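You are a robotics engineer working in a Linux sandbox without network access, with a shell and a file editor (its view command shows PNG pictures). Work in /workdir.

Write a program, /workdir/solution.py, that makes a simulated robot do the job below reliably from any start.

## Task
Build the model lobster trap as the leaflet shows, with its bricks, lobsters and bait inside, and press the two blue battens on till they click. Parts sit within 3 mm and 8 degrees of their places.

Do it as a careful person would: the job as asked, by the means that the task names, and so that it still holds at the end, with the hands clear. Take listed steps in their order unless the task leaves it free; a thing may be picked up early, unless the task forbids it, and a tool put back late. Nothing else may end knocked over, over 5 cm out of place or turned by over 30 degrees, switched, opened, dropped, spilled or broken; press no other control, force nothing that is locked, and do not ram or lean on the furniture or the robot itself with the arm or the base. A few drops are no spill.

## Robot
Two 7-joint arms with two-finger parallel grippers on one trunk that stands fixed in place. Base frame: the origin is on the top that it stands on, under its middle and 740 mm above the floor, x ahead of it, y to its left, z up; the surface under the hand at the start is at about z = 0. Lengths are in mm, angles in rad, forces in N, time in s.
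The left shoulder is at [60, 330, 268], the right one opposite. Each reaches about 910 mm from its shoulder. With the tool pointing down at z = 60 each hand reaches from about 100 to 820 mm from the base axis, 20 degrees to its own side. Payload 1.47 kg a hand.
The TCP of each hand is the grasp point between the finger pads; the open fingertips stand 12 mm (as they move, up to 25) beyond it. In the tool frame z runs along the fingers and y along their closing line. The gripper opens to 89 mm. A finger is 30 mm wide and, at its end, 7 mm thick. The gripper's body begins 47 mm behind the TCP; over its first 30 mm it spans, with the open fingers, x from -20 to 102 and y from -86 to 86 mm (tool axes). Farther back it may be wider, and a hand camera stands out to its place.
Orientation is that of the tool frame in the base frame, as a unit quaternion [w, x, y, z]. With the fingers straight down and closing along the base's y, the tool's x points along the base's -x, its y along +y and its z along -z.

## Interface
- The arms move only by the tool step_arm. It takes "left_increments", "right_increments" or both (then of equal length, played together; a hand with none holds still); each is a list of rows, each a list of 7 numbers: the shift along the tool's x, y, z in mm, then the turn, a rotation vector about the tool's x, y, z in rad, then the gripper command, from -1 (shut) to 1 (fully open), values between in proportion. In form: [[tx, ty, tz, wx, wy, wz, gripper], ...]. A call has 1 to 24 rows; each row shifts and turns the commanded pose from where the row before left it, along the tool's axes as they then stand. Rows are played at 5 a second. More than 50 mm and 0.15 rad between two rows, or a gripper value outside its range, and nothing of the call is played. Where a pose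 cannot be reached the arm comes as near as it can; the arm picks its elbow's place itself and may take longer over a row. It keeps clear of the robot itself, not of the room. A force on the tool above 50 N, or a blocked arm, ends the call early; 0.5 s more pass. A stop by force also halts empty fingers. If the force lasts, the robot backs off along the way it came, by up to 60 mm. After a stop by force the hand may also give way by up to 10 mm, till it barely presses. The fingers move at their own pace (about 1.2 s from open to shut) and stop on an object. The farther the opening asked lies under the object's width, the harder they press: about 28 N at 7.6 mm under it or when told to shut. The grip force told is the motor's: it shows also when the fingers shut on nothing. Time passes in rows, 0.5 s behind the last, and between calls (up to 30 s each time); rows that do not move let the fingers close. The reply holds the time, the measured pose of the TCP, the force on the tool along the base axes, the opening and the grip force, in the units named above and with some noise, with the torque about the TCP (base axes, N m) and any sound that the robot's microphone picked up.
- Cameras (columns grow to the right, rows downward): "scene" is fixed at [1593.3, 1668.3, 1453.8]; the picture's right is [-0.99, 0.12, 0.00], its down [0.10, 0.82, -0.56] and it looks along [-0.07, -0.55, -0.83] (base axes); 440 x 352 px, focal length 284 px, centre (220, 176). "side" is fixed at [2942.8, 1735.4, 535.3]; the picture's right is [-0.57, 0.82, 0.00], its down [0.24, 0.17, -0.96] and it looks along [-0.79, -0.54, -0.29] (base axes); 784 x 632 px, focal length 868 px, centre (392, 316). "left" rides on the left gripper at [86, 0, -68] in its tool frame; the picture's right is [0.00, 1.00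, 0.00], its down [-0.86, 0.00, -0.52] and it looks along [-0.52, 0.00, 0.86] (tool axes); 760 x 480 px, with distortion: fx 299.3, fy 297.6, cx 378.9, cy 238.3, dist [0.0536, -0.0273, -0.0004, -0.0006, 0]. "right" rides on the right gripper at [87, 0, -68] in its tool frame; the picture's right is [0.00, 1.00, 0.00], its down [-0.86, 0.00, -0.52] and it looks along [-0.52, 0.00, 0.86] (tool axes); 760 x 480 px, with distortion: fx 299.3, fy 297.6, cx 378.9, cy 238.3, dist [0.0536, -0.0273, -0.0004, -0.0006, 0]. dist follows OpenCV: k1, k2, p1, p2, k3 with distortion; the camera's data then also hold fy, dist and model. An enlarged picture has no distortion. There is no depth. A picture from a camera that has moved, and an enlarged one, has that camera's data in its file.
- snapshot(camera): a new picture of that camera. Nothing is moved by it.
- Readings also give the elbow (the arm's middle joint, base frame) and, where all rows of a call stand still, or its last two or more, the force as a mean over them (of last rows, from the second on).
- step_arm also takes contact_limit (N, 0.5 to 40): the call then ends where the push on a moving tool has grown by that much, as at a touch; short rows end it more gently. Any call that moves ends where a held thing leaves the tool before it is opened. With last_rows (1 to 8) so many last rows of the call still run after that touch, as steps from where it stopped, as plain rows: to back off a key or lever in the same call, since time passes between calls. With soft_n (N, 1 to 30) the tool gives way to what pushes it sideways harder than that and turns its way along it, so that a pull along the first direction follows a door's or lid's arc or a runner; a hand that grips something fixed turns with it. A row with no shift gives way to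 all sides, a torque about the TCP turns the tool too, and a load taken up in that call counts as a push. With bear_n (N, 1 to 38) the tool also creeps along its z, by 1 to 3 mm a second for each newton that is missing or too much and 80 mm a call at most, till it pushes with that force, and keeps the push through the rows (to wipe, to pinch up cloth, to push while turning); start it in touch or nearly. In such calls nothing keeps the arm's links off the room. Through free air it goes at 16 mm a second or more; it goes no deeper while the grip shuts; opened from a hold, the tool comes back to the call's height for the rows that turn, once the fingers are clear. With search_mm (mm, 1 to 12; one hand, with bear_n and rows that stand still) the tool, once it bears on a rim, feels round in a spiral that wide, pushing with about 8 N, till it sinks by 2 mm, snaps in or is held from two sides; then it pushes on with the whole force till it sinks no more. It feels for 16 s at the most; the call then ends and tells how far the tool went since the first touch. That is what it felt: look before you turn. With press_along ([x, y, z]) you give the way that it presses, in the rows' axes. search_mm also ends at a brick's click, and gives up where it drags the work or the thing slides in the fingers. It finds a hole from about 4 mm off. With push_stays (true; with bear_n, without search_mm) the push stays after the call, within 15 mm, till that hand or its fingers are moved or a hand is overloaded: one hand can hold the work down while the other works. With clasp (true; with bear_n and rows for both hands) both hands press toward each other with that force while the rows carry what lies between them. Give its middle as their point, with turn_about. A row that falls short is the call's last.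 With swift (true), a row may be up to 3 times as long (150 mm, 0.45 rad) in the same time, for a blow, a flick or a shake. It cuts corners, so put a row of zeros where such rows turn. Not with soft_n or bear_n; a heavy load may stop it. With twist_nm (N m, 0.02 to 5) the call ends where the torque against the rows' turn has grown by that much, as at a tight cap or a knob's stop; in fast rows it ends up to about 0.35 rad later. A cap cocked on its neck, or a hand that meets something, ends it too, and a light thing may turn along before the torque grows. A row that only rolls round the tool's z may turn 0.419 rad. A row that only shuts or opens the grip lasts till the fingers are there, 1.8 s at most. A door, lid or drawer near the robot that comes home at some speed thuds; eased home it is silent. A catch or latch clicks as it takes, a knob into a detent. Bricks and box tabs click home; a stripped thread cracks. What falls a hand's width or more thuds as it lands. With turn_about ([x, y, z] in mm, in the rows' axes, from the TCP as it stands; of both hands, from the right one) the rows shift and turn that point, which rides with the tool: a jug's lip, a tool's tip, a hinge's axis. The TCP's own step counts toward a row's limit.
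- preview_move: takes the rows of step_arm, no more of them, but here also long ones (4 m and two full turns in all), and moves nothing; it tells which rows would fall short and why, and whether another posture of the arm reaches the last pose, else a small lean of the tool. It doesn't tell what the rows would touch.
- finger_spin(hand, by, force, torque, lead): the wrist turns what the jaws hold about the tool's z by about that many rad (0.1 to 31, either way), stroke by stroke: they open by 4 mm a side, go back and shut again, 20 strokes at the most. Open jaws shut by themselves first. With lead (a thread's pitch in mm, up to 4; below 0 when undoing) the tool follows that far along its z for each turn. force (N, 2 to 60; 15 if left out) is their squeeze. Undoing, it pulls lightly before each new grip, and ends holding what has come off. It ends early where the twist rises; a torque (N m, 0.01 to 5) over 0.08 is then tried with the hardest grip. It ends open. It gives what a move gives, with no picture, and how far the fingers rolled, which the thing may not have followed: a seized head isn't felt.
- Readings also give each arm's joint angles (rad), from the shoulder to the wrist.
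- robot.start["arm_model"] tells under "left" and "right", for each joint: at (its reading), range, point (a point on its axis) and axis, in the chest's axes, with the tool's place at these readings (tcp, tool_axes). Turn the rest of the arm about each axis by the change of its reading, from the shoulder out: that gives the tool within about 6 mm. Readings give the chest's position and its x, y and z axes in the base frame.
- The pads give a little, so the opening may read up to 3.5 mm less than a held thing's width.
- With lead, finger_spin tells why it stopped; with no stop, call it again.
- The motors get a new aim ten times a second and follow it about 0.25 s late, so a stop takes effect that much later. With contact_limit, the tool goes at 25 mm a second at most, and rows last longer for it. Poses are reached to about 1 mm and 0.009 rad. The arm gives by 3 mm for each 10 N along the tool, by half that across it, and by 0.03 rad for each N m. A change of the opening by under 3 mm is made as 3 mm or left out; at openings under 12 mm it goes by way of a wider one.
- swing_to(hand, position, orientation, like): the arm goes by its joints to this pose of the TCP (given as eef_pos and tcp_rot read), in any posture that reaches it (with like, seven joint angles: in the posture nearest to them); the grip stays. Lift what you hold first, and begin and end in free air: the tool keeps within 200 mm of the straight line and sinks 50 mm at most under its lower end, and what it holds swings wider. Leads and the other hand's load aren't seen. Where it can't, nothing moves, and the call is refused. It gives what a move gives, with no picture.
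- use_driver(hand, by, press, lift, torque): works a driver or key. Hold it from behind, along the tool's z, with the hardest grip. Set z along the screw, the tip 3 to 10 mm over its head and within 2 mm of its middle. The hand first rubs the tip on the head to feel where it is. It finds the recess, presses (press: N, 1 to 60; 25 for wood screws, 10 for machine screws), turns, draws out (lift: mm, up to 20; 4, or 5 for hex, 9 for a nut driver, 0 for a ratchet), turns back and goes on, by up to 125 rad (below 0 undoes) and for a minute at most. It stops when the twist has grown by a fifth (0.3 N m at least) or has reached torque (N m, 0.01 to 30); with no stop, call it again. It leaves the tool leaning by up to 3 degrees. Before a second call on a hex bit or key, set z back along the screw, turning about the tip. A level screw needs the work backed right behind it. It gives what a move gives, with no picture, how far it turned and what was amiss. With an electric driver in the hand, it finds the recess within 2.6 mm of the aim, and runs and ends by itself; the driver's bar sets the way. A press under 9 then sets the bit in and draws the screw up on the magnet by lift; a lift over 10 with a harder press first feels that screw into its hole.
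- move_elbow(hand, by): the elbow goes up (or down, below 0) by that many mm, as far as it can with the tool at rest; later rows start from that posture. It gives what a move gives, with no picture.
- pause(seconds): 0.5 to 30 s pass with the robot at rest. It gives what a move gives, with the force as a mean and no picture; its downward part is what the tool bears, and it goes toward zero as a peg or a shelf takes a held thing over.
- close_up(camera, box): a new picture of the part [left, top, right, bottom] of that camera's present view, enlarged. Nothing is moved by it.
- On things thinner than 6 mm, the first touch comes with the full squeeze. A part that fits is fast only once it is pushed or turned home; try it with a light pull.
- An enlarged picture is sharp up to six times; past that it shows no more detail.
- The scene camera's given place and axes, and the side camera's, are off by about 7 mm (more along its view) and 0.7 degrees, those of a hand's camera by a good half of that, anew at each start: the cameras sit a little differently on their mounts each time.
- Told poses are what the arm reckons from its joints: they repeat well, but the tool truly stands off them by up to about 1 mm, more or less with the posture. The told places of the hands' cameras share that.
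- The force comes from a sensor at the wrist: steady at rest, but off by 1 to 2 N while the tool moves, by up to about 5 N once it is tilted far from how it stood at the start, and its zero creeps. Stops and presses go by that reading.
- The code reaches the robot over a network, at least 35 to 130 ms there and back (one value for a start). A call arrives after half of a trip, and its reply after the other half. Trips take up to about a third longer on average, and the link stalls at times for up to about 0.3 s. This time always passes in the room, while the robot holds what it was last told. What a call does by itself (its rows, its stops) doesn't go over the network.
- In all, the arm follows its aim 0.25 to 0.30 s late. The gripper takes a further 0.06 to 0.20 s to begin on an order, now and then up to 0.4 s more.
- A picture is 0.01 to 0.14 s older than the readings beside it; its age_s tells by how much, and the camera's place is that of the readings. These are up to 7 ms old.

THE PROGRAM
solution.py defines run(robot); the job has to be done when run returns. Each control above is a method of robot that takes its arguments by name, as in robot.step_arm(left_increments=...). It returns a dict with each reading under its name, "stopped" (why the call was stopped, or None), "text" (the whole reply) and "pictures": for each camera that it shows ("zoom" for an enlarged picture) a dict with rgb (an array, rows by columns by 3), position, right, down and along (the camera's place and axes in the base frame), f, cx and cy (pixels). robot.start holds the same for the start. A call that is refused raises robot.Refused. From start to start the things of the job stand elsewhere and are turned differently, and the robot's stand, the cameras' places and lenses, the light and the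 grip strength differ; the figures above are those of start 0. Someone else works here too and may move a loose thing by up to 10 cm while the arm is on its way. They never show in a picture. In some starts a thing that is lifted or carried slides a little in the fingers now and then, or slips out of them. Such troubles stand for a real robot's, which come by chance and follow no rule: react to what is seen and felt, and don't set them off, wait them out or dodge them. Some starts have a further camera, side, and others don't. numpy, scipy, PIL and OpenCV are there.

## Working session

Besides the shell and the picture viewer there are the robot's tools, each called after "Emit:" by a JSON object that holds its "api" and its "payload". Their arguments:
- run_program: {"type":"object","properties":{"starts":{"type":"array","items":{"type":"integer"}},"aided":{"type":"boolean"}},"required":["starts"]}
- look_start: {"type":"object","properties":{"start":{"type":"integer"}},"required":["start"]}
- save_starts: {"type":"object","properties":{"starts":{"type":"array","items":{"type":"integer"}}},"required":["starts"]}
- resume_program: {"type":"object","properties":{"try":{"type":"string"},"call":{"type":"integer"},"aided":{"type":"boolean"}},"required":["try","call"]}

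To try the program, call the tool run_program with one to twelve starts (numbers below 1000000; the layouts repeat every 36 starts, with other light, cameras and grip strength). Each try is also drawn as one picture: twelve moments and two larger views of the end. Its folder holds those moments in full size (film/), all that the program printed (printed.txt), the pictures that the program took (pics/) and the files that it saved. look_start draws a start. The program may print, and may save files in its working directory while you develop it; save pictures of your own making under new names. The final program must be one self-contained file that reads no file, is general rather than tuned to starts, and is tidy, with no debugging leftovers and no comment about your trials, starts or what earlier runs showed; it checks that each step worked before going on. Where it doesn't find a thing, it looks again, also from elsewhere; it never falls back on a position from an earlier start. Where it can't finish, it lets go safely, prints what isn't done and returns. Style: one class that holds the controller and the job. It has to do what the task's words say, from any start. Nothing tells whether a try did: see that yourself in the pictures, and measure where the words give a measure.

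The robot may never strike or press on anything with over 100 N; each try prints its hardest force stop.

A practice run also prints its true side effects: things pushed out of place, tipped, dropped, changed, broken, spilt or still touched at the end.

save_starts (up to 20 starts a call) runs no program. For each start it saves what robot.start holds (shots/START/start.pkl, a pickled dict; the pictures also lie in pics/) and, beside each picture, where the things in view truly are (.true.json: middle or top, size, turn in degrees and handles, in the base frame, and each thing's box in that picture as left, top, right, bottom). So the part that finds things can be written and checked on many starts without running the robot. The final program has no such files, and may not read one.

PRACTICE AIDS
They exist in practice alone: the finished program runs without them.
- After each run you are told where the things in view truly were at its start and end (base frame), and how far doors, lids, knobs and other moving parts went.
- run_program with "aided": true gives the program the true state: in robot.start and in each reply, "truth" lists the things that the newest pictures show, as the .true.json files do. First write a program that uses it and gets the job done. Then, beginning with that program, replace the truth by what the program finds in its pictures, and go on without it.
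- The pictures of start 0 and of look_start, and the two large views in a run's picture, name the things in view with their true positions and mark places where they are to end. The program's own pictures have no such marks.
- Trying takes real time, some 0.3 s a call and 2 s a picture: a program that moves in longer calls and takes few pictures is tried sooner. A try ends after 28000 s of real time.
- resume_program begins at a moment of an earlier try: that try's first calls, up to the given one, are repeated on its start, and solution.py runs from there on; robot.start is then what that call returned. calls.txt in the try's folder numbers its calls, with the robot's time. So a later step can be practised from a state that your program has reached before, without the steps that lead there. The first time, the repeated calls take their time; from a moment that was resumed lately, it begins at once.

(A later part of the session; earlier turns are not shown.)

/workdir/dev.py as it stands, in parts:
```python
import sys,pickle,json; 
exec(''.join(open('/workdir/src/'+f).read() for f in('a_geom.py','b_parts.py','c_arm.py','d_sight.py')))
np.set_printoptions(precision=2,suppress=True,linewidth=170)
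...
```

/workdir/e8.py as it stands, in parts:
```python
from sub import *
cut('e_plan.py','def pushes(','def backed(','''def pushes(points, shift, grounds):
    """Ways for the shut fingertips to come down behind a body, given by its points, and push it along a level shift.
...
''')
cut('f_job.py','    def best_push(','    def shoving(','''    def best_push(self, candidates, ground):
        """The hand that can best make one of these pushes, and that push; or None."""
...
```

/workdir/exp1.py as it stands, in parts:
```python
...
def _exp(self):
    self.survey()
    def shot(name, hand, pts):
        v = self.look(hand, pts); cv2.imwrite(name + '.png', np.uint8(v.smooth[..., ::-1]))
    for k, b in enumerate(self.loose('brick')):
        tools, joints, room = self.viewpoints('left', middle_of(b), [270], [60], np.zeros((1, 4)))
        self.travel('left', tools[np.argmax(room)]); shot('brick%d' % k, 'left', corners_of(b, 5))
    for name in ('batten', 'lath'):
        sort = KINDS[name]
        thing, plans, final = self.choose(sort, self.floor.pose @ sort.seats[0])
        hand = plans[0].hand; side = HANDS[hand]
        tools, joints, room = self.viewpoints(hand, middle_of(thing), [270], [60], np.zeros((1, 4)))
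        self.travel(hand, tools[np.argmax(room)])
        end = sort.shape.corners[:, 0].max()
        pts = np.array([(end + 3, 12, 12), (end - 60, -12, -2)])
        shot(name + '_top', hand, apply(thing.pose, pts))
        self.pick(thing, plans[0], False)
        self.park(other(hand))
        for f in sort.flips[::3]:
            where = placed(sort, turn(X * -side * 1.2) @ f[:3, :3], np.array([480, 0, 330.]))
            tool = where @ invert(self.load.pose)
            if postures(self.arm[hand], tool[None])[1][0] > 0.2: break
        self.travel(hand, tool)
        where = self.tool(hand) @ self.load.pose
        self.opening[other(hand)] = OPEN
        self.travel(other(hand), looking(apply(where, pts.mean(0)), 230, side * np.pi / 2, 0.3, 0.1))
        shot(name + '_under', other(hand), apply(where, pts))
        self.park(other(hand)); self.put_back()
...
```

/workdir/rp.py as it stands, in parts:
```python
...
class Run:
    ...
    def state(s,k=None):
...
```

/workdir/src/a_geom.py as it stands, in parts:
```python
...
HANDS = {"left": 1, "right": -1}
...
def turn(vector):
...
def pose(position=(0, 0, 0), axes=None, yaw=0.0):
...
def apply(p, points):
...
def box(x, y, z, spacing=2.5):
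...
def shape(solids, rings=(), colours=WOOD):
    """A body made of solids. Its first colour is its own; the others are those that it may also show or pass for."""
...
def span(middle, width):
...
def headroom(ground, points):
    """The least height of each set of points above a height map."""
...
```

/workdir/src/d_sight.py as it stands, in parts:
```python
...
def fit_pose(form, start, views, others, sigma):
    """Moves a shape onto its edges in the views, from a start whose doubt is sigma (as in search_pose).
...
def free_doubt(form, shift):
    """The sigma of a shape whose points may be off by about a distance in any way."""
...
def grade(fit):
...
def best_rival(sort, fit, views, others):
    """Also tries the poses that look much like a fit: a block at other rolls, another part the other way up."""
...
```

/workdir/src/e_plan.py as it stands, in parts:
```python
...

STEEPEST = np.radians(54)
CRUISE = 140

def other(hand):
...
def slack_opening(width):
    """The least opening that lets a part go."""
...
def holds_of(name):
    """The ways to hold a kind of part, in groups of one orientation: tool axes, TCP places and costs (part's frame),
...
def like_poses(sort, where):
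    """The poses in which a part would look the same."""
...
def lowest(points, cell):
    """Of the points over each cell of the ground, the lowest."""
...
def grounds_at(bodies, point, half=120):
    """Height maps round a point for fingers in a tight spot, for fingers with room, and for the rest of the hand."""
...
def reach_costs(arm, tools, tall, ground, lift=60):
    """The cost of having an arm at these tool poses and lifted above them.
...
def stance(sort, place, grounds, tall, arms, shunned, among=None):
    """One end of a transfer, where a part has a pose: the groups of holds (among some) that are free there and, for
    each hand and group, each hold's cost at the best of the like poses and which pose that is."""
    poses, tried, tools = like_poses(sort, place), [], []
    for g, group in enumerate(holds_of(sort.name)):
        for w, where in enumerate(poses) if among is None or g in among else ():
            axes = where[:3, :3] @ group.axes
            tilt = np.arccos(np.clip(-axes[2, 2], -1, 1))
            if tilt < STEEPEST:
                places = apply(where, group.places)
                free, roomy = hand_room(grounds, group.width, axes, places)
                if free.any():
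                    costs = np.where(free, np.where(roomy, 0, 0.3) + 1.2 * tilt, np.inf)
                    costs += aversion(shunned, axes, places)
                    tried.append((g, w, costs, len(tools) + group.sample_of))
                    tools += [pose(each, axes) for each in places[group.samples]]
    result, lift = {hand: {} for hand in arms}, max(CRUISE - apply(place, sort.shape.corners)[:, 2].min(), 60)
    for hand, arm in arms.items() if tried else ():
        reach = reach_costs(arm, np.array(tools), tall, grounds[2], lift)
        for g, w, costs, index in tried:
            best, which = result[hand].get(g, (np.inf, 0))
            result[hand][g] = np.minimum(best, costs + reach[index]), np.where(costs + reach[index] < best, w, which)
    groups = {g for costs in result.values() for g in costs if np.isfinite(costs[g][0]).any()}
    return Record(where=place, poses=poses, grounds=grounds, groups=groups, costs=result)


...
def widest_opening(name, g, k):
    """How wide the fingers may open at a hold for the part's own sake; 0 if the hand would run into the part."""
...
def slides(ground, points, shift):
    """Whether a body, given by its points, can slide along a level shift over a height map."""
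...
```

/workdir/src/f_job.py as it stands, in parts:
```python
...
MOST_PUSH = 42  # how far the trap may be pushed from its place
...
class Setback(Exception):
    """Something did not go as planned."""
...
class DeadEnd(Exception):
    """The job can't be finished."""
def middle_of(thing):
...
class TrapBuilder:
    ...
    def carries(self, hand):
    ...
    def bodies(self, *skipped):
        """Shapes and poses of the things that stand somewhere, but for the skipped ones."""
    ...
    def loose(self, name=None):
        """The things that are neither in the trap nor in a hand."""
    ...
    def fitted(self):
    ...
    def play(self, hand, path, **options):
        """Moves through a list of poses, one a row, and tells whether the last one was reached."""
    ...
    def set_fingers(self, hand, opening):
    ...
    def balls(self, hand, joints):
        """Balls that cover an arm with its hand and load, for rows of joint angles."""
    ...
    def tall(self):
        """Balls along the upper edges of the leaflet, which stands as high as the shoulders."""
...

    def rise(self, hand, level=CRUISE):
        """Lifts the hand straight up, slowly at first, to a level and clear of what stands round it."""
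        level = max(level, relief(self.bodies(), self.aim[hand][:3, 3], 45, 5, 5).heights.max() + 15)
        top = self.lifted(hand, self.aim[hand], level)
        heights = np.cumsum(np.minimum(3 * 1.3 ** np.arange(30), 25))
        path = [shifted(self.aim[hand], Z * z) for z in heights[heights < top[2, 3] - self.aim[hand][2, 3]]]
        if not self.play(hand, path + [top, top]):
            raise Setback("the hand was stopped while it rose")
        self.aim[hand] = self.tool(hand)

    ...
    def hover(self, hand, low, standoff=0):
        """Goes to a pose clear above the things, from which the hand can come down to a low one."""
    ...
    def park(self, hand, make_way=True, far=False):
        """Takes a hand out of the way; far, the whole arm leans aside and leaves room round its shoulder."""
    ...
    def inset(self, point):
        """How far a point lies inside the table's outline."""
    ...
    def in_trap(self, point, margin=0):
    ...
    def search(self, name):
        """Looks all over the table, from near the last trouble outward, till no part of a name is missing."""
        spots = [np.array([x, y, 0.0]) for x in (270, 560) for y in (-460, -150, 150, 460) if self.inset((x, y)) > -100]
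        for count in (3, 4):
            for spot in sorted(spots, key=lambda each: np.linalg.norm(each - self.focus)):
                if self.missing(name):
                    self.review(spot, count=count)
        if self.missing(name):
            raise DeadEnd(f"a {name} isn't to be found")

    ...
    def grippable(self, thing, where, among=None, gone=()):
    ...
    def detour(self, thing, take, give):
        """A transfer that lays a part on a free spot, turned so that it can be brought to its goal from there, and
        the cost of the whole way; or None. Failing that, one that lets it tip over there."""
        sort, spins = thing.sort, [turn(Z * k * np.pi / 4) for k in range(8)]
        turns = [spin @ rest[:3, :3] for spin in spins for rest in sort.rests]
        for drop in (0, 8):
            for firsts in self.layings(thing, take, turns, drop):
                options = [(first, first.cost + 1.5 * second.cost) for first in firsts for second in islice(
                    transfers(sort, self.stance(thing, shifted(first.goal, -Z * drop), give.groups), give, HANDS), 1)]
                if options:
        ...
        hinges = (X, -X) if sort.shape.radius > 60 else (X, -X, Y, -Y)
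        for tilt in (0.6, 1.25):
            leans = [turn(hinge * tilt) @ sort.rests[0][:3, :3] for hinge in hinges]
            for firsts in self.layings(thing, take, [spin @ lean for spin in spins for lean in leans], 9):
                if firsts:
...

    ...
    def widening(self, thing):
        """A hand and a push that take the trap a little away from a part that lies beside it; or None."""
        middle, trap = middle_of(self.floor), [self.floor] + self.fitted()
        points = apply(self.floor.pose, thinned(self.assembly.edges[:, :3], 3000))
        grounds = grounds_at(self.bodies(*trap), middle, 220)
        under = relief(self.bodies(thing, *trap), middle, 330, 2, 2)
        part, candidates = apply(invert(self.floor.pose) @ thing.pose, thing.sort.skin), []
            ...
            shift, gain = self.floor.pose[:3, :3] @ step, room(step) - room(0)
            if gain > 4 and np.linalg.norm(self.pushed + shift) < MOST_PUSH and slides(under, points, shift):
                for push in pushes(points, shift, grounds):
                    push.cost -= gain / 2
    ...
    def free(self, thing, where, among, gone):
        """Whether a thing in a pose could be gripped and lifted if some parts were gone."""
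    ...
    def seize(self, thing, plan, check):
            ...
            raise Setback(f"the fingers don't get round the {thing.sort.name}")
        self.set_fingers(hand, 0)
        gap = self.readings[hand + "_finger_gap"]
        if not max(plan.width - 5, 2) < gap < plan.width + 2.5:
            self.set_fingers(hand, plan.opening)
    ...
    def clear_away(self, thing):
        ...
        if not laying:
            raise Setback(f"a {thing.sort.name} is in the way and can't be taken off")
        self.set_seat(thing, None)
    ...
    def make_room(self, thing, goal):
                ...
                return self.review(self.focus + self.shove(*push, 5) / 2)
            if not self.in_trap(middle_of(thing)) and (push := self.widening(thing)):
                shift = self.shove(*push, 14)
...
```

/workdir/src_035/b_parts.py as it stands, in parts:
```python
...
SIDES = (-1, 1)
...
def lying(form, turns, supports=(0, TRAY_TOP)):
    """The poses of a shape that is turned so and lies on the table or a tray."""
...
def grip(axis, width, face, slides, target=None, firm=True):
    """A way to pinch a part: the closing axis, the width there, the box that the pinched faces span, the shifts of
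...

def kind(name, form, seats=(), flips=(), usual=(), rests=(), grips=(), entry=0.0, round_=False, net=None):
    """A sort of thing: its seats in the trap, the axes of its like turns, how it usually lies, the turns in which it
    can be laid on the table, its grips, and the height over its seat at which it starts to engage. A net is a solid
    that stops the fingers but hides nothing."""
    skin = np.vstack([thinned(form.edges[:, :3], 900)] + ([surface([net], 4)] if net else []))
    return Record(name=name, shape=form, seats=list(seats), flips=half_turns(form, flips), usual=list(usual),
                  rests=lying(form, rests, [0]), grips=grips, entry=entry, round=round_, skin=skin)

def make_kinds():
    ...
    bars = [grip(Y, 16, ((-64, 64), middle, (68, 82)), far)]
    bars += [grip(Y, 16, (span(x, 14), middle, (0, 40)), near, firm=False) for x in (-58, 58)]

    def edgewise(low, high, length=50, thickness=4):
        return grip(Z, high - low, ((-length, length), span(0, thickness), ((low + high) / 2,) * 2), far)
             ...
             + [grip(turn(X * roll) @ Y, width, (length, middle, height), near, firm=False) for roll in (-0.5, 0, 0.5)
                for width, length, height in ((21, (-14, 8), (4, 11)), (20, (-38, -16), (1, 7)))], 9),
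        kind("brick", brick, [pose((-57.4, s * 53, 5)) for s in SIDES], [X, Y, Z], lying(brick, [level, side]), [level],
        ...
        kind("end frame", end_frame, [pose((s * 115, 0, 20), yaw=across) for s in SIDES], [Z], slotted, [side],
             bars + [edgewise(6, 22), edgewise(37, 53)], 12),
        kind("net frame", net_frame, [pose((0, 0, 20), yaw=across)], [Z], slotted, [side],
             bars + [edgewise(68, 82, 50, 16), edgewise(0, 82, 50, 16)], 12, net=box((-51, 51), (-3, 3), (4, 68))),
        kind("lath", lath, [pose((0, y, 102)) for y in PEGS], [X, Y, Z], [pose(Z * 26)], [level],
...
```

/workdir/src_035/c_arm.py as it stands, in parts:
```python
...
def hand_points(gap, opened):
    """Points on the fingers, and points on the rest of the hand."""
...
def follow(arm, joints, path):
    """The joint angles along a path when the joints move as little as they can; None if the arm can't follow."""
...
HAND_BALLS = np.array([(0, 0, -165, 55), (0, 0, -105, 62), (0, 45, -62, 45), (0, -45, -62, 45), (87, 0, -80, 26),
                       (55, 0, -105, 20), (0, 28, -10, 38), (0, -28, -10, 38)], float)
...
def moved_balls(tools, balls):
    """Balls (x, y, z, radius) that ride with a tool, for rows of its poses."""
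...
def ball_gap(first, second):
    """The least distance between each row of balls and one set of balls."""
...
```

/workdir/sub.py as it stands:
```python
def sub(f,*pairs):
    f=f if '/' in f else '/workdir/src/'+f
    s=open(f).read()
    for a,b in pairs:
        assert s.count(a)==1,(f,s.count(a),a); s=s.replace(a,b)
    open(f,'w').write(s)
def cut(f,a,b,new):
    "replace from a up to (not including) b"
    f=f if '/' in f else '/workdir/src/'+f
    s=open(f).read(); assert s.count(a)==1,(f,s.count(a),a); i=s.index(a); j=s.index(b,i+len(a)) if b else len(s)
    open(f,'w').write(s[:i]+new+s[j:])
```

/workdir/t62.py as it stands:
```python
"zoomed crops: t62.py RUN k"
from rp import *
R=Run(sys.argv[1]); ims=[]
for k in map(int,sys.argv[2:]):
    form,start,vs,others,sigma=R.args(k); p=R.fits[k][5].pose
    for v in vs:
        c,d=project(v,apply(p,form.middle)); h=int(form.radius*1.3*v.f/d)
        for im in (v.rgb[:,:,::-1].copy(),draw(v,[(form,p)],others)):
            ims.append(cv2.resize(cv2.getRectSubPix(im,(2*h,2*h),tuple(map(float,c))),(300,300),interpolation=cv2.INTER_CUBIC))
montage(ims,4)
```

View /workdir/v/b.png

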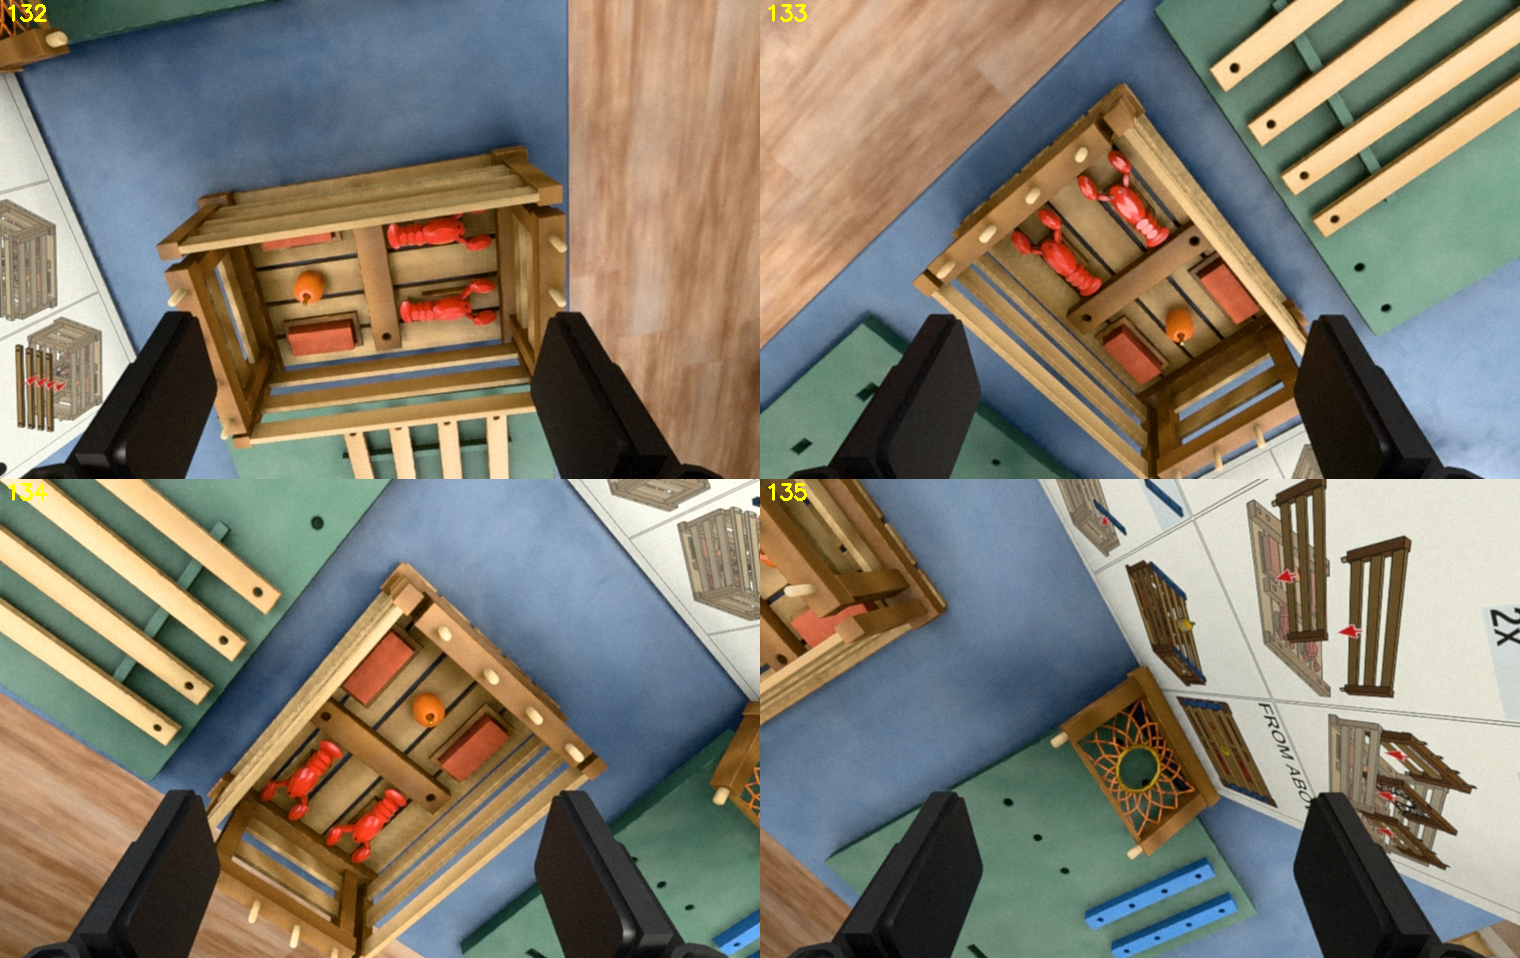

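View /workdir/v/a.png

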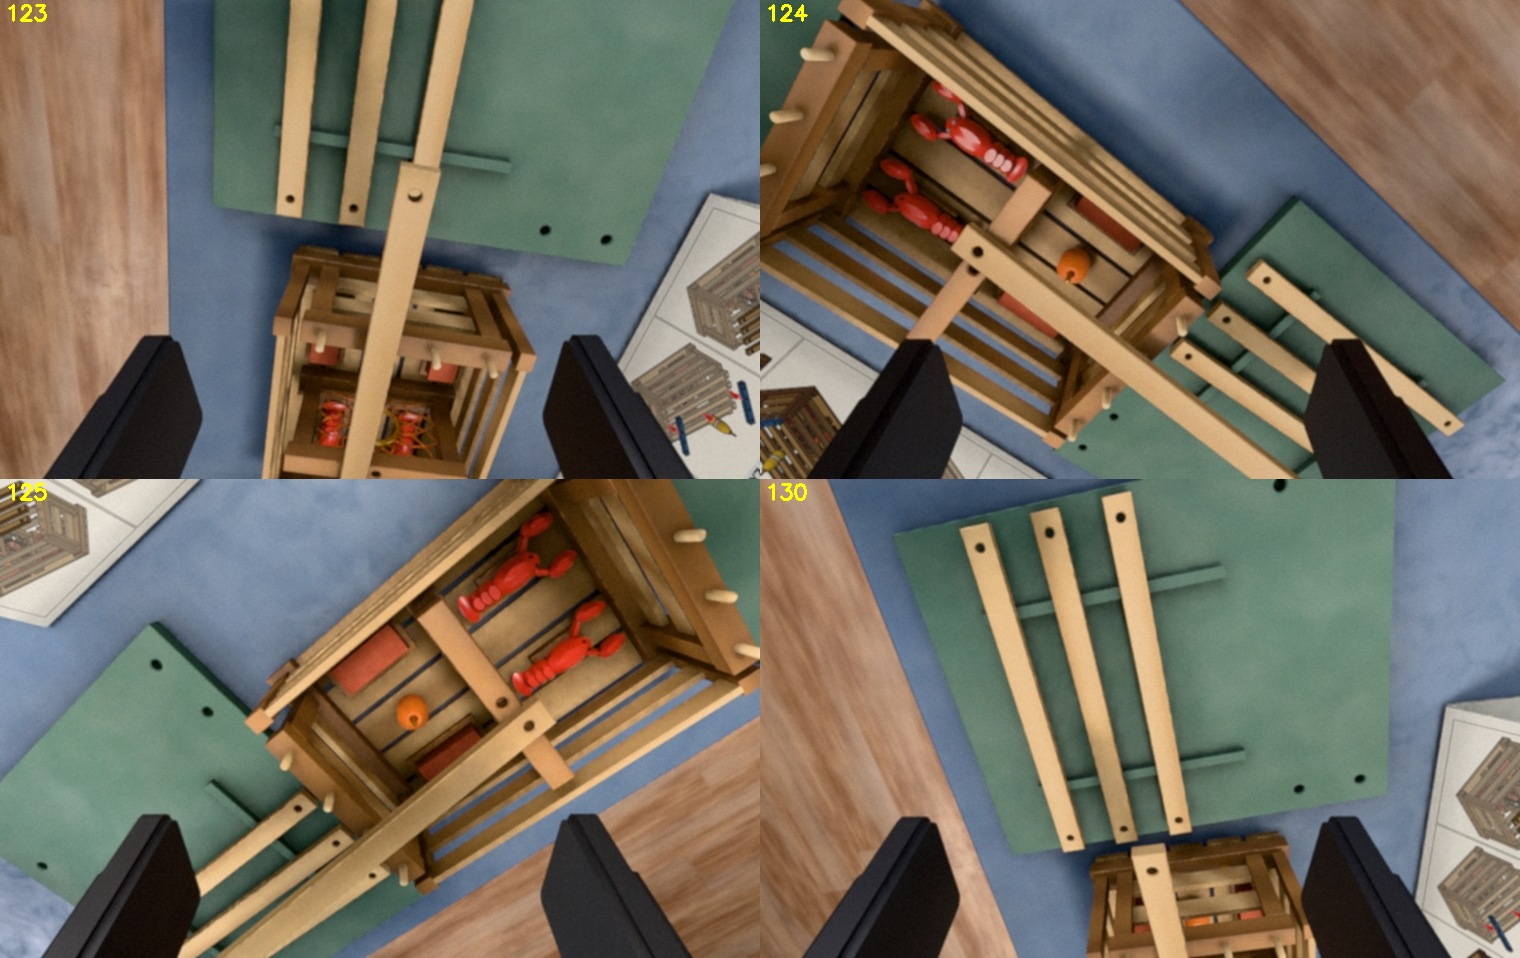

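```bash
cd /workdir && cat > t70.py <<'E'
from rp import *
R=Run.__new__(Run); R.dir='/workdir/runs/039_start294'
b=R.state(386); t=b.loose('net frame')[0]; print(t.pose, middle_of(t)); print(b.loose('leaflet')[0].pose)
sort=t.sort; grounds=grounds_at(b.bodies(t),middle_of(t))
for g,group in enumerate(holds_of(sort.name)):
    for w,where in enumerate(like_poses(sort,t.pose)):
        axes=where[:3,:3]@group.axes; tilt=np.degrees(np.arccos(-axes[2,2]))
        if tilt<60:
            places=apply(where,group.places)
            fingers, rest = (lowest(points @ axes.T, cell) + places[:, None] for points, cell in zip(hand_points(group.width, slack_opening(group.width)), (2.0, 6.0)))
            a,c=headroom(grounds[0], fingers),headroom(grounds[2], rest); free=(a>1.4)&(c>7)
            s=''
            if free.any():
                tools=np.array([pose(p,axes) for p in places[free]])
                s=[(h,reach_costs(b.arm[h],tools,b.tall(),grounds[2],140).min().round(1)) for h in HANDS], max(widest_opening(sort.name,g,k) for k in np.flatnonzero(free))
            if a.max()>0: print(g,w,group.width,group.firm,'%.0f'%tilt,axes[:,2],'%.1f %.1f'%(a.max(),c.max()),free.sum(),s)
E
python t70.py | head -70; python t62.py 039_start294 191; sed -n 395,600p src/d_sight.py
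```

```text
[[  0.03   0.49  -0.87 400.21]
 [  1.    -0.     0.03 284.38]
 [  0.02  -0.87  -0.49  51.11]
 [  0.     0.     0.     1.  ]] [369.81 285.54  33.82]
[[  1.     0.04  -0.   326.53]
 [ -0.04   1.     0.   139.58]
 [  0.    -0.     1.     1.18]
 [  0.     0.     0.     1.  ]]
    sigma = np.diag(np.r_[np.full(3, shift), np.minimum(shift / spread_of(form), 0.25)])
    sigma[:3, 3:] = np.cross(form.middle, sigma[3:, 3:]).T
    return sigma


def held_doubt(sort, tool, held, slide, aside):
    """The sigma of a part that may have slid down between the pads, or aside; held is its pose in the tool's axes."""
    wobble = 0.04 if sort.name == "lobster" else 0.01
    pitch = max(slide, aside) * min(1.5 / sort.shape.radius, 0.025)
    ways = np.array([Z, tool[2, :3] * (1, 0, 1)]) * slide
    scales = np.diag([0, 0, 0, wobble, pitch, wobble])
    scales[:3, :3] = np.linalg.cholesky(np.diag([aside, 0.6, 0.5]) ** 2 + ways.T @ ways / 2)
    return doubt(held, 1, 1, 1, 1, invert(held)[:3, 3]) @ scales


def grade(fit):
    return fit.share + 0.4 * min(fit.tint, 1.5 * fit.share)


def best_rival(sort, fit, views, others):
    """Also tries the poses that look much like a fit: a block at other rolls, another part the other way up."""
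    form, turns, centre = sort.shape, [], sort.shape.edges[:, :3].mean(0)
    if len(sort.flips) == 4 and fit.tint > 0.5 and 0.3 < fit.share < 0.8:
        turns = [X * angle for angle in np.arange(1, 6) * np.pi / 6]
    elif len(form.solids) > 1 and fit.share > 0.3:
        turns = [X * np.pi]
    starts = [fit.pose @ pose(centre, turn(vector)) @ pose(-centre) for vector in turns]
    fits = [fit] + [fit_pose(form, start, views, others, free_doubt(form, 3)) for start in starts]
    return max(fits, key=lambda each: grade(each) + 0.008 * len(turns) * (each is fit))


def settle(sort, fit, views, others):
    """A freely fitted part, refitted as lying in one of its resting ways where the views allow that."""
    fit = best_rival(sort, fit, views, others)
    middle, options = apply(fit.pose, sort.shape.middle), []
    for rest in sort.usual + sort.rests:
        for flip in sort.flips:
            axes = (fit.pose @ flip)[:3, :3]
            if sort.round and abs(rest[2, 2]) < 0.5:
                axes = axes @ turn(Z * (np.arctan2(axes[2, 1], axes[2, 0]) - np.arctan2(rest[2, 1], rest[2, 0])))
            up = axes @ rest[2, :3]
            height = apply(rest, sort.shape.middle)[2]
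            if up[2] > 0.97 and abs(height - middle[2]) < 4:
                axes = turn(unit(np.cross(up, Z)) * np.arccos(min(up[2], 1))) @ axes
                options.append((up[2], pose(np.r_[middle[:2], height] - axes @ sort.shape.middle, axes)))
    if options:
        start = max(options, key=lambda option: option[0])[1]
        flat = fit_pose(sort.shape, start, views, others, standing_doubt(sort, start, 1.5, False))
        if grade(flat) > grade(fit) - 0.04:
            return flat
    return fit


def period_of(sort, rest):
    """The turn about the vertical after which a resting thing looks the same again; 0 if it always does."""
    if sort.round and abs(rest[2, 2]) > 0.9:
        return 0
    likes = ((rest @ flip @ invert(rest))[:3, :3] for flip in sort.flips)
    return np.pi if any(np.allclose(axes, turn(Z * np.pi), atol=0.01) for axes in likes) else 2 * np.pi


def locate(sort, count, views, area, others):
    """The best fits of up to count things of a sort that lie in a usual way and run into none of the other bodies."""
    form, starts = sort.shape, []
    blur, shift = (0.6, 3.5 if sort.round else 2.4) if sort.seats else (1.8, 13)
    for rest in sort.usual:
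        picked = []
        for score, where in sightings(form, rest, period_of(sort, rest), views, area, 3 * count + 6, blur)[:300]:
            if all(pose_gap(sort, where, earlier) > 8 + 0.1 * form.radius for _, earlier in picked):
                if not overlap(form, where, others):
                    picked.append((score, where))
                    if len(picked) == 2 * count + 2:
                        break
        starts += picked
    loose, fits = form.radius < 75 and form.colours != WOOD, []
    for _, where in sorted(starts, key=lambda start: -start[0])[:3 * count + 3]:
        fit = fit_pose(form, where, views, others, standing_doubt(sort, where, shift, loose))
        fits.append(settle(sort, fit, views, others) if loose else fit)
    return best_apart(form, fits, others)


def best_apart(form, fits, others):
    """The fits that run neither into the other bodies nor into better fits, the best first.
    A part that shows very clearly may have pushed a body aside."""
    chosen = []
    for fit in sorted(fits, key=grade, reverse=True):
        share = 0.25 if fit.share > 0.7 else 0.02
        if not overlap(form, fit.pose, others + [(form, earlier.pose) for earlier in chosen], share):
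            chosen.append(fit)
    return chosen


# ---------------------------------------------------------------- finding a part that has fallen

def as_seen(body, views, others):
    """A body as the views show it, since a standing wooden one leans in its holes when something lies against it."""
    form, where, growth = body
    if form.colours != WOOD or form.corners[:, 2].min() > -1:
        return body
    fit = fit_pose(form, where, views, [each for each in others if each is not body], doubt(where, 1, 0.5, 0.005, 0.05))
    return form, fit.pose if fit.share > 0.5 and fit.count > 100 else where, growth


def unexplained(view, form, area, others):
    """A view's edge field and the share of a shape's colour, ever more shrunk, without what other bodies account for.
    What lies before a body of that colour, the leaflet's drawings or the area's border counts less."""
    kept, shaded = (np.full(view.smooth.shape[:2], value, np.float32) for value in (1, 0.3))
    inside = np.pad(area + 30 * unit(area.mean(0) - area), ((0, 0), (0, 1)))
    cv2.fillConvexPoly(shaded, cv2.convexHull(project(view, inside)[0].astype(np.int32)), 1)
    for body, where, _ in others:
        index = visible_edges(view, body, where, [each for each in others if each[1] is not where], 3000)
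        pixels, depth = project(view, apply(where, body.edges[index, :3]))
        for pixel, radius in zip(np.rint(pixels).astype(int).tolist(), 2.2 * view.f / depth):
            cv2.circle(kept, pixel, int(radius + 0.5), 0, -1)
        for part in body.solids if set(body.colours) & {*form.colours, "paper"} else ():
            pixels, depth = project(view, apply(where, part.corners))
            if depth.min() > 20:
                cv2.fillConvexPoly(shaded, cv2.convexHull(np.int32(pixels)), 0.3 if body.hue == ("paper",) else 0.6)
    colour = colour_map(view, form.colours) * shaded * free_pixels(view) / 255
    maps = [np.dstack([edge_map(view, 0) * (kept * cv2.dilate(colour, np.ones((5, 5))))[..., None], colour])]
    for _ in range(5):
        maps.append(cv2.pyrDown(maps[-1]))
    return maps


def spread_of(form):
    """How far (mm) a shape's points move for a turn of one radian about each of its axes."""
    spread = form.edges[:, :3].var(0)
    return np.sqrt(spread.sum() - spread)


def spun(axes, vectors):
    return axes @ Rotation.from_rotvec(vectors).as_matrix().astype(np.float32)


def come_to_rest(form, places, axes, ground, rng):
    """Lets copies of a shape tip over on a height map, their middles above the places. Gives middles and axes."""
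    points = np.vstack([rng.permutation(form.corners)[:16],
                        rng.permutation(form.edges[:, :3])[:int(form.radius / 3) + 16]])
    points, spread, rows = np.float32(points - form.middle), spread_of(form), np.arange(len(axes))
    offsets, heights = np.float32((places - ground.corner) / ground.step + 0.5), np.float32(ground.heights)
    lowest_z, lowest_axes = np.full(len(axes), np.inf), axes.copy()
    for step in 0.6 * spread.mean() * 0.7 ** np.arange(12):
        x, y, z = (axes[:, k] @ points.T for k in range(3))
        needed = heights[np.int32(x / ground.step + offsets[:, :1]), np.int32(y / ground.step + offsets[:, 1:])] - z
        support = needed.argmax(1)
        lower = needed[rows, support] < lowest_z
        lowest_z[lower], lowest_axes[lower] = needed[rows, support][lower], axes[lower]
        axes = spun(axes, step * unit(np.cross(points[support], axes[:, 2]) / spread) / np.maximum(spread, step))
    return np.float32(np.c_[places, lowest_z]), lowest_axes


def rough_scores(form, middles, axes, views, maps, blur, most):
    """How well many poses of a shape agree with what is unexplained in the views; blur is in mm."""
    rng = np.random.default_rng(most)
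    edges, inner = np.float32(rng.permutation(form.edges)[:most]), rng.permutation(form.inner)[:most // 4]
    points = np.float32(np.vstack([edges[:, :3], edges[:, :3] + edges[:, 3:6], inner]) - form.middle)
    edge, tint, edge_count, count = 0, 0, 0.1 * most, len(edges)
    for view, levels in zip(views, maps):
        eyes = ((np.float32(view.pose[:3, 3]) - middles)[:, None] @ axes)[:, 0]
        first, second = (eyes @ edges[:, k:k + 3].T > (points[:count] * edges[:, k:k + 3]).sum(1) for k in (6, 9))
        facing = np.where(edges[:, 12] > 0, first | second, first ^ second)
        back = np.float32(view.pose[:3, :3].T) @ axes
        x, y, z = (back[:, k] @ points.T - (back[:, k] * eyes).sum(1, keepdims=True) for k in range(3))
        z = np.maximum(z, 1)
        x, y = x / z, y / z
        dx, dy = (each[:, count:2 * count] - each[:, :count] for each in (x, y))
        shrink = 2 ** int(np.clip(np.rint(np.log2(blur * view.f / np.median(z[:, 0]))), 0, 5))
        columns, rows = (np.delete(each, np.s_[count:2 * count], 1) * float(view.f / shrink) + float(centre / shrink)
                         for each, centre in zip((x, y), view.centre))
        field = cv2.remap(levels[shrink.bit_length() - 1], columns, rows, cv2.INTER_LINEAR)
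        cosine, sine = field[:, :count, 0], field[:, :count, 1]
        along = (cosine * (dy * dy - dx * dx) - 2 * sine * dx * dy) / (dx * dx + dy * dy + 1e-12)
        edge, edge_count = edge + (along * facing).sum(1), edge_count + facing.sum(1)
        tint = tint + field[:, count:, 2].mean(1)
    return edge / edge_count + 0.3 * tint / len(views)


def locate_fallen(sort, views, area, others):
    """The best fits of a part that lies in any way on the table or on the other bodies."""
    form, rng, count = sort.shape, np.random.default_rng(0), 12000
    low, high, blur = area.min(0), area.max(0), min(5, form.radius / 10)
    others = [as_seen(body, views, others) for body in others]
    ground = relief([each[:2] for each in others], (low + high) / 2, (high - low).max() / 2 + form.radius + 30, 3, 1.5)
    maps = [unexplained(view, form, area, others) for view in views]

    def dropped(places):
        return come_to_rest(form, places, np.float32(Rotation.from_quat(rng.normal(size=(len(places), 4))).as_matrix()),
                            ground, rng)

    def ranked(batches, softness, most):
        """The best of each set of like poses."""
        scores = np.concatenate([rough_scores(form, *batch, views, maps, softness, most) for batch in batches])
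        order = np.argsort(-scores)
        places, turned = (np.concatenate(each)[order[:count]] for each in zip(*batches))
        keys = np.rint(np.c_[places / (4 * blur), 3 * turned[..., 2], 3 * turned[..., 0] * (not sort.round)])
        best = np.sort(np.unique(keys, axis=0, return_index=True)[1])[:2000]
        return places[best], turned[best]

    def overturned(places, turned):
        offset = np.float32(form.edges[:, :3].mean(0) - form.middle)
        flipped = [spun(turned, axis * np.pi) for axis in (X, Y, Z)]
        return [(places + (turned - each) @ offset, each) for each in flipped]

    def plausible(where):
        """Whether a pose lies above the table and accounts for something that no other body does."""
```

View /workdir/v/a.png

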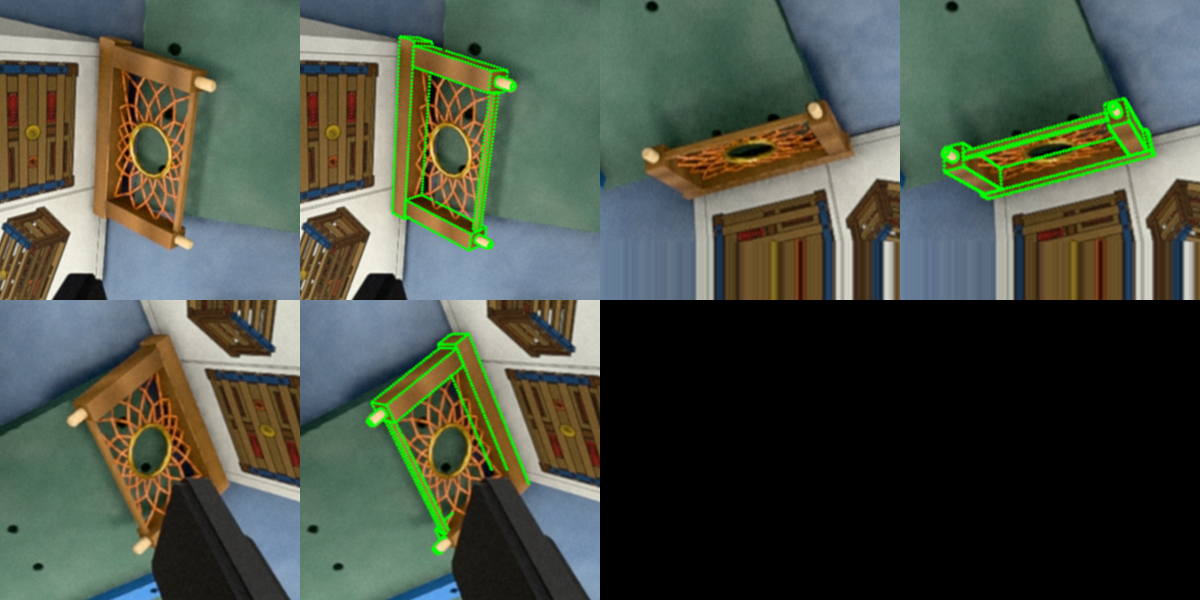

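```bash
cd /workdir && sed -n 600,650p src/d_sight.py; cat t66.py; cat t39.sh; python t62.py 039_start305 188
```

```text
        """Whether a pose lies above the table and accounts for something that no other body does."""
        score = rough_scores(form, np.float32([apply(where, form.middle)]), where[None, :3, :3], views, maps, 1, 240)
        return score[0] > 0.12 and apply(where, form.corners)[:, 2].min() > -4

    throws = int(np.prod(high - low) / 3e4) + 1
    middles, axes = ranked([dropped(rng.uniform(low, high, (count, 2))) for _ in range(throws)], 5, 48)
    nearby = middles[np.arange(count) % 60, :2] + rng.uniform(-4, 4, (count, 2))
    middles, axes = ranked([(middles, axes), dropped(nearby)], blur, 240)
    for kept, step in ((400, blur), (200, 0.7 * blur), (100, 0.5 * blur), (60, 0.3 * blur), (40, 0.2 * blur)):
        parents = np.arange(count // 2) % min(kept, len(axes))
        shifts, turns = np.float32(rng.normal(size=(2, len(parents), 3)) * step * rng.random((len(parents), 1)))
        varied = middles[parents] + shifts, spun(axes[parents], turns / spread_of(form))
        middles, axes = ranked([varied] + overturned(middles[:kept], axes[:kept]), 0.7 * step, 240)
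    starts = []
    for middle, turned in zip(middles[:60], map(upright, axes)):
        where = pose(middle - turned @ form.middle, turned)
        if all(pose_gap(sort, where, earlier) > 5 for earlier in starts):
            starts.append(where)
    fits = [fit_pose(form, where, views, others, free_doubt(form, 2)) for where in starts[:int(4 + 400 / form.radius)]]
    fits = [settle(sort, fit, views, others) for fit in sorted(fits, key=grade)[-3:]]
    return best_apart(form, [fit for fit in fits if plausible(np.float32(fit.pose))], others)


def mount_errors(sights, floor):
    """The twists by which the two cameras sit off their told places, and the floor's pose.

    Sights are (hand, told camera pose, the floor's fit in that picture). Each arm may stand a little off as a whole.
    """
    weights = []
    for _, told, fit in sights:
        step = invert(fit.pose) @ told
        carry = np.block([[step[:3, :3], np.cross(step[:3, 3], step[:3, :3].T).T], [np.zeros((3, 3)), step[:3, :3]]])
        wobble = carry * np.repeat([0.4, 0.0008], 3)
        spread = np.linalg.inv(fit.evidence + np.eye(6) * 1e-4) + wobble @ wobble.T
        weights.append(np.linalg.cholesky(np.linalg.inv(spread)).T)

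    def unpacked(values):
        mounts, offsets = values[3:].reshape(2, 2, 6) * np.repeat([1, 0.002], 3)
        place = twisted(floor, np.r_[values[:2], 0, 0, 0, values[2] / 200])
        return dict(zip(HANDS, 8 * mounts)), place, dict(zip(HANDS, offsets))

    def misses(values):
        mounts, place, offsets = unpacked(values)
        seen = (told @ invert(twisted(told, mounts[hand])) @ twisted(place, offsets[hand]) for hand, told, _ in sights)
        rows = [weight @ twist_between(fit.pose, where) for (_, _, fit), weight, where in zip(sights, weights, seen)]
        return np.concatenate(rows + [values[3:]])

    return unpacked(least_squares(misses, np.zeros(27), loss="soft_l1").x)[:2]
from rp import *
R=Run(sys.argv[1]); sort=KINDS[sys.argv[2]]
for k in map(int,sys.argv[4:]):
    _,start,vs,others,area=R.args(k)
    r=locate_fallen(sort,vs,area,others) if sys.argv[3]=='f' else locate(sort,1,vs,area,others)
    for f in r[:1]: print(k,apply(f.pose,sort.shape.middle),f.pose[:3,2],f.share,f.tint,f.count,getattr(f,'fresh',0),[len(visible_edges(v,sort.shape,f.pose,others,400)) for v in vs])
cd /workdir; export OPENBLAS_NUM_THREADS=1; python t39.py 0 2 > v/f0.txt 2>&1 & python t39.py 1 2 > v/f1.txt 2>&1; wait; cat v/f0.txt v/f1.txt | sort > v/fall.txt; grep -v "ok$\|none$" v/fall.txt | sed 's/  */ /g'; echo ok $(grep -c "ok$" v/fall.txt) none $(grep -c "none$" v/fall.txt)
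```

View /workdir/v/a.png

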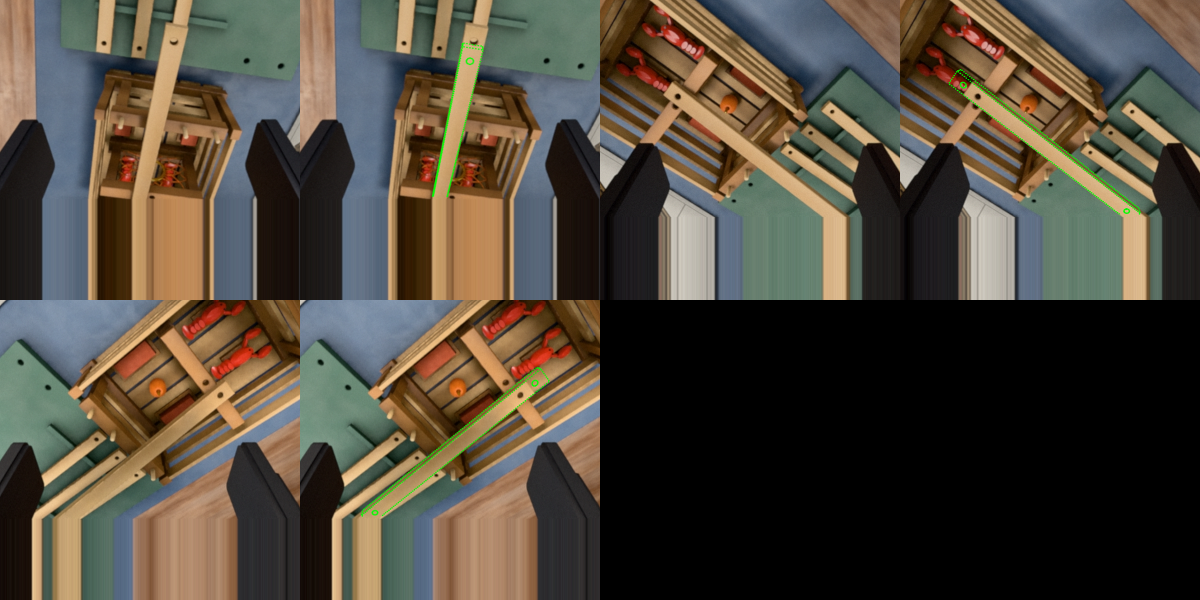

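```bash
cd /workdir && cp -r src src_039 && cat > e1.py <<'E'
from sub import *
cut('d_sight.py','def best_rival','def settle','''def best_rival(sort, fit, views, others):
    """Also tries the poses that look much like a fit: a block slid or rolled, another part the other way up."""
    form, centre = sort.shape, sort.shape.edges[:, :3].mean(0)

    def best(moves):
        starts = [fit.pose @ pose(centre) @ move @ pose(-centre) for move in moves]
        fits = [fit] + [fit_pose(form, start, views, others, free_doubt(form, 3)) for start in starts]
        return max(fits, key=lambda each: grade(each) + 0.008 * len(moves) * (each is fit))

    block = len(sort.flips) == 4 and fit.tint > 0.5
    if block and form.radius > 60 and 0.1 < fit.share < 0.5:
        fit = best([pose(X * side * slide) for side in SIDES for slide in range(10, 60, 10)])
    if block and 0.3 < fit.share < 0.8:
        fit = best([pose(axes=turn(X * k * np.pi / 6)) for k in range(1, 6)])
    return best([pose(axes=turn(X * np.pi))]) if len(form.solids) > 1 and fit.share > 0.3 else fit


''')
sub('b_parts.py',
('''grips=(), entry=0.0, round_=False, net=None):''','''grips=(), entry=0.0, round_=False, net=None, tilt=54):'''),
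('''to engage. A net is a solid
    that stops the fingers but hides nothing."""''','''to engage. A net is a solid
    that stops the fingers but hides nothing; tilt is how far (degrees) a hand that holds the thing may lean."""'''),
('''round=round_, skin=skin)''','''round=round_, skin=skin, tilt=np.radians(tilt))'''),
('''    bars += [grip(Y, 16, (span(x, 14), middle, (0, 40)), near, firm=False) for x in (-58, 58)]
''','''    bars += [grip(Y, 16, (span(x, 14), middle, (0, 40)), near, firm=False) for x in (-58, 58)]
    uprights = [grip(X, 14, ((x, x), (-8, 8), (0, 50)), far[:7], firm=False) for x in (-58, 58)]
'''),
('''(20, (-38, -16), (1, 7)))], 9),''','''(20, (-38, -16), (1, 7)))], 9, tilt=70),'''),
('''             bars + [edgewise(68, 82, 50, 16), edgewise(0, 82, 50, 16)], 12, net=box((-51, 51), (-3, 3), (4, 68))),''',
'''             bars + uprights + [edgewise(68, 82, 50, 16), edgewise(0, 82, 50, 16)], 12,
             net=box((-51, 51), (-3, 3), (4, 68))),'''),
('''bars + [edgewise(6, 22), edgewise(37, 53)]''','''bars + uprights + [edgewise(6, 22), edgewise(37, 53)]'''))
sub('e_plan.py',('STEEPEST = np.radians(54)\n',''),('if tilt < STEEPEST:','if tilt < sort.tilt:'))
sub('f_job.py',
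('''        for tilt in (0.6, 1.25):
            leans = [turn(hinge * tilt) @ sort.rests[0][:3, :3] for hinge in hinges]
''','''        tilted = [[turn(hinge * tilt) @ sort.rests[0][:3, :3] for hinge in hinges] for tilt in (0.6, 1.25)]
        for leans in tilted + [[thing.pose[:3, :3]]]:
'''),
('''Failing that, one that lets it tip over there."""''','''Failing that, one that lets it tip over there, or only moves it."""'''),
('''        middle, trap = middle_of(self.floor), [self.floor] + self.fitted()
''','''        middle, trap = middle_of(self.floor), [self.floor] + self.fitted()
        if self.in_trap(middle_of(thing)) or not self.grippable(thing, thing.pose, None, trap):
            return None
'''),
('''            if gain > 4 and np.linalg.norm(self.pushed + shift) < MOST_PUSH and slides(under, points, shift):
''','''            allowed = np.linalg.norm(self.pushed + shift) < MOST_PUSH and self.inset(middle + shift) > 100
            if gain > 4 and allowed and slides(under, points, shift):
'''),
('''            if not self.in_trap(middle_of(thing)) and (push := self.widening(thing)):''','''            if push := self.widening(thing):'''),
('''            self.set_fingers(hand, 0)
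            self.hover(hand, push.tool)
''','''            self.park(other(hand))
            self.set_fingers(hand, 0)
            self.hover(hand, push.tool)
'''),
('''raise DeadEnd(f"a {name} isn't to be found")''','''raise DeadEnd(f"one {name} isn't to be found")'''),
('''raise Setback(f"a {thing.sort.name} is in the way''','''raise Setback(f"one {thing.sort.name} is in the way'''),
('''    def rise(self, hand, level=CRUISE):
        """Lifts the hand straight up, slowly at first, to a level and clear of what stands round it."""
''','''    def crowds(self, hand, path):
        """Whether a path takes an arm up to the other one."""
        joints = follow(self.arm[hand], self.joints(hand), path)
        others = self.balls(other(hand), self.joints(other(hand))[None])[0]
        gaps = ball_gap(moved_balls(path, HAND_BALLS) if joints is None else self.balls(hand, joints), others)
        return gaps.min() < min(gaps[0] - 8, 0)

    def rise(self, hand, level=CRUISE):
        """Lifts the hand straight up, slowly at first, to a level and clear of what stands round it.
        An arm that is above it makes way; if it can't, the hand feels its way."""
'''),
('''        if not self.play(hand, path + [top, top]):
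''','''        path += [top, top]
        if self.crowds(hand, path) and self.aim[other(hand)][2, 3] > path[0][2, 3] and not self.carries(other(hand)):
            with suppress(NoWay):
                self.park(other(hand), False)
        if not self.play(hand, path, **({"contact_limit": 8} if self.crowds(hand, path) else {})):
'''))
E
python e1.py; awk 'length>120' src/[a-f]_*.py; python t66.py 039_start305 lath f 188 195 202; python t_fetch.py 039_start294 386; ls runs/039_start29[236]/state* | awk -F/ '{print $2,$3}' | sort -V | awk '{a[$1]=a[$1]" "$2} END{for(k in a) print k, substr(a[k],1,120)}'
```

```text
                  rests=lying(form, rests, [0]), grips=grips, entry=entry, round=round_, skin=skin, tilt=np.radians(tilt))
188 [550.27 -34.15 121.69] [0.02 0.13 0.99] 0.8975748502441864 0.9959967320261438 936 0 [315, 311, 310]
195 [550.25 -34.27 121.64] [-0.01 -0.13 -0.99] 0.849224613397996 0.9959150326797386 1051 0 [348, 319, 222, 163]
202 [550.13 -34.23 121.63] [0.01 0.13 0.99] 0.8594656432854506 0.996078431372549 796 0 [149, 291, 358]
386 | net frame | 8.7s | pick net frame@[-173.  250.   34.] left c5.03 w14 tilt30 close0 out | over 1.23
039_start292  state46.pkl state70.pkl state89.pkl state107.pkl state137.pkl state156.pkl state175.pkl state195.pkl state214.pkl state
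039_start293  state46.pkl state70.pkl state92.pkl state122.pkl state144.pkl state164.pkl state186.pkl state208.pkl state231.pkl state
039_start296  state46.pkl state69.pkl state89.pkl state107.pkl state139.pkl state160.pkl state181.pkl state204.pkl state227.pkl state
```

```bash
cd /workdir && python - <<'E'
from sub import *
sub('b_parts.py',('''                  rests=lying(form, rests, [0]), grips=grips, entry=entry, round=round_, skin=skin, tilt=np.radians(tilt))''','''                  rests=lying(form, rests, [0]), grips=grips, entry=entry, round=round_, skin=skin,
                  tilt=np.radians(tilt))'''))
E
python t_fetch.py 039_start292 70 89 137 156 175; python t_fetch.py 039_start293 122 144 164 231;  python t_fetch.py 039_start296 139 160 181
```

```text
70 | lobster | 0.4s | pick lobster@[ 204. -141.   21.] left c0.19 w21 tilt0 close0 out
89 | lobster | 3.7s | pick lobster@[ 124. -111.   17.] left c3.41 w43 tilt41 close1 out[0. 0. 0.] | down [418. 584.  47.] z[ 0.67 -0.67  0.32]
137 | lobster | 5.9s | pick lobster@[  78. -104.   13.] left c0.59 w21 tilt1 close1 out[0. 0. 0.] | down [358.  25.  24.] z[-0.02 -0.01 -1.  ]
156 | lobster | 6.4s | pick lobster@[  88. -114.   13.] left c0.55 w21 tilt2 close1 out[0. 0. 0.] | down [408. 582.  24.] z[-0.03  0.   -1.  ]
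175 | lobster | 3.7s | pick lobster@[  91. -147.   13.] left c3.91 w43 tilt43 close0 out | down [405. 590.  47.] z[-0.   -0.95  0.32]
122 | lobster | 3.9s | pick lobster@[512.  98.  12.] left c3.47 w20 tilt44 close0 out | down [438. 538.  47.] z[-0.   -0.95  0.32]
144 | lobster | 3.5s | pick lobster@[513.  98.  12.] left c3.47 w20 tilt44 close0 out | down [438. 538.  47.] z[-0.   -0.95  0.32]
164 | lobster | 3.5s | pick lobster@[503. 130.  13.] left c3.44 w21 tilt44 close0 out | down [437. 536.  47.] z[-0.67  0.67  0.32]
231 | lobster | 3.3s | pick lobster@[475. 224.  13.] left c3.43 w21 tilt44 close0 out | down [437. 536.  47.] z[-0.67  0.67  0.32]
139 | lobster | 4.8s | pick lobster@[  51. -116.   13.] left c1.38 w20 tilt11 close1 out[0. 0. 0.] | down [487. 378.  24.] z[ 0.22  0.56 -0.8 ]
160 | lobster | 3.8s | pick lobster@[  84. -112.   13.] left c1.88 w20 tilt10 close1 out[0. 0. 0.] | down [487. 378.  24.] z[ 0.24  0.54 -0.81]
181 | lobster | 4.4s | pick lobster@[  64. -116.   13.] left c1.55 w20 tilt10 close1 out[0. 0. 0.] | down [487. 381.  24.] z[ 0.29  0.52 -0.81]
```

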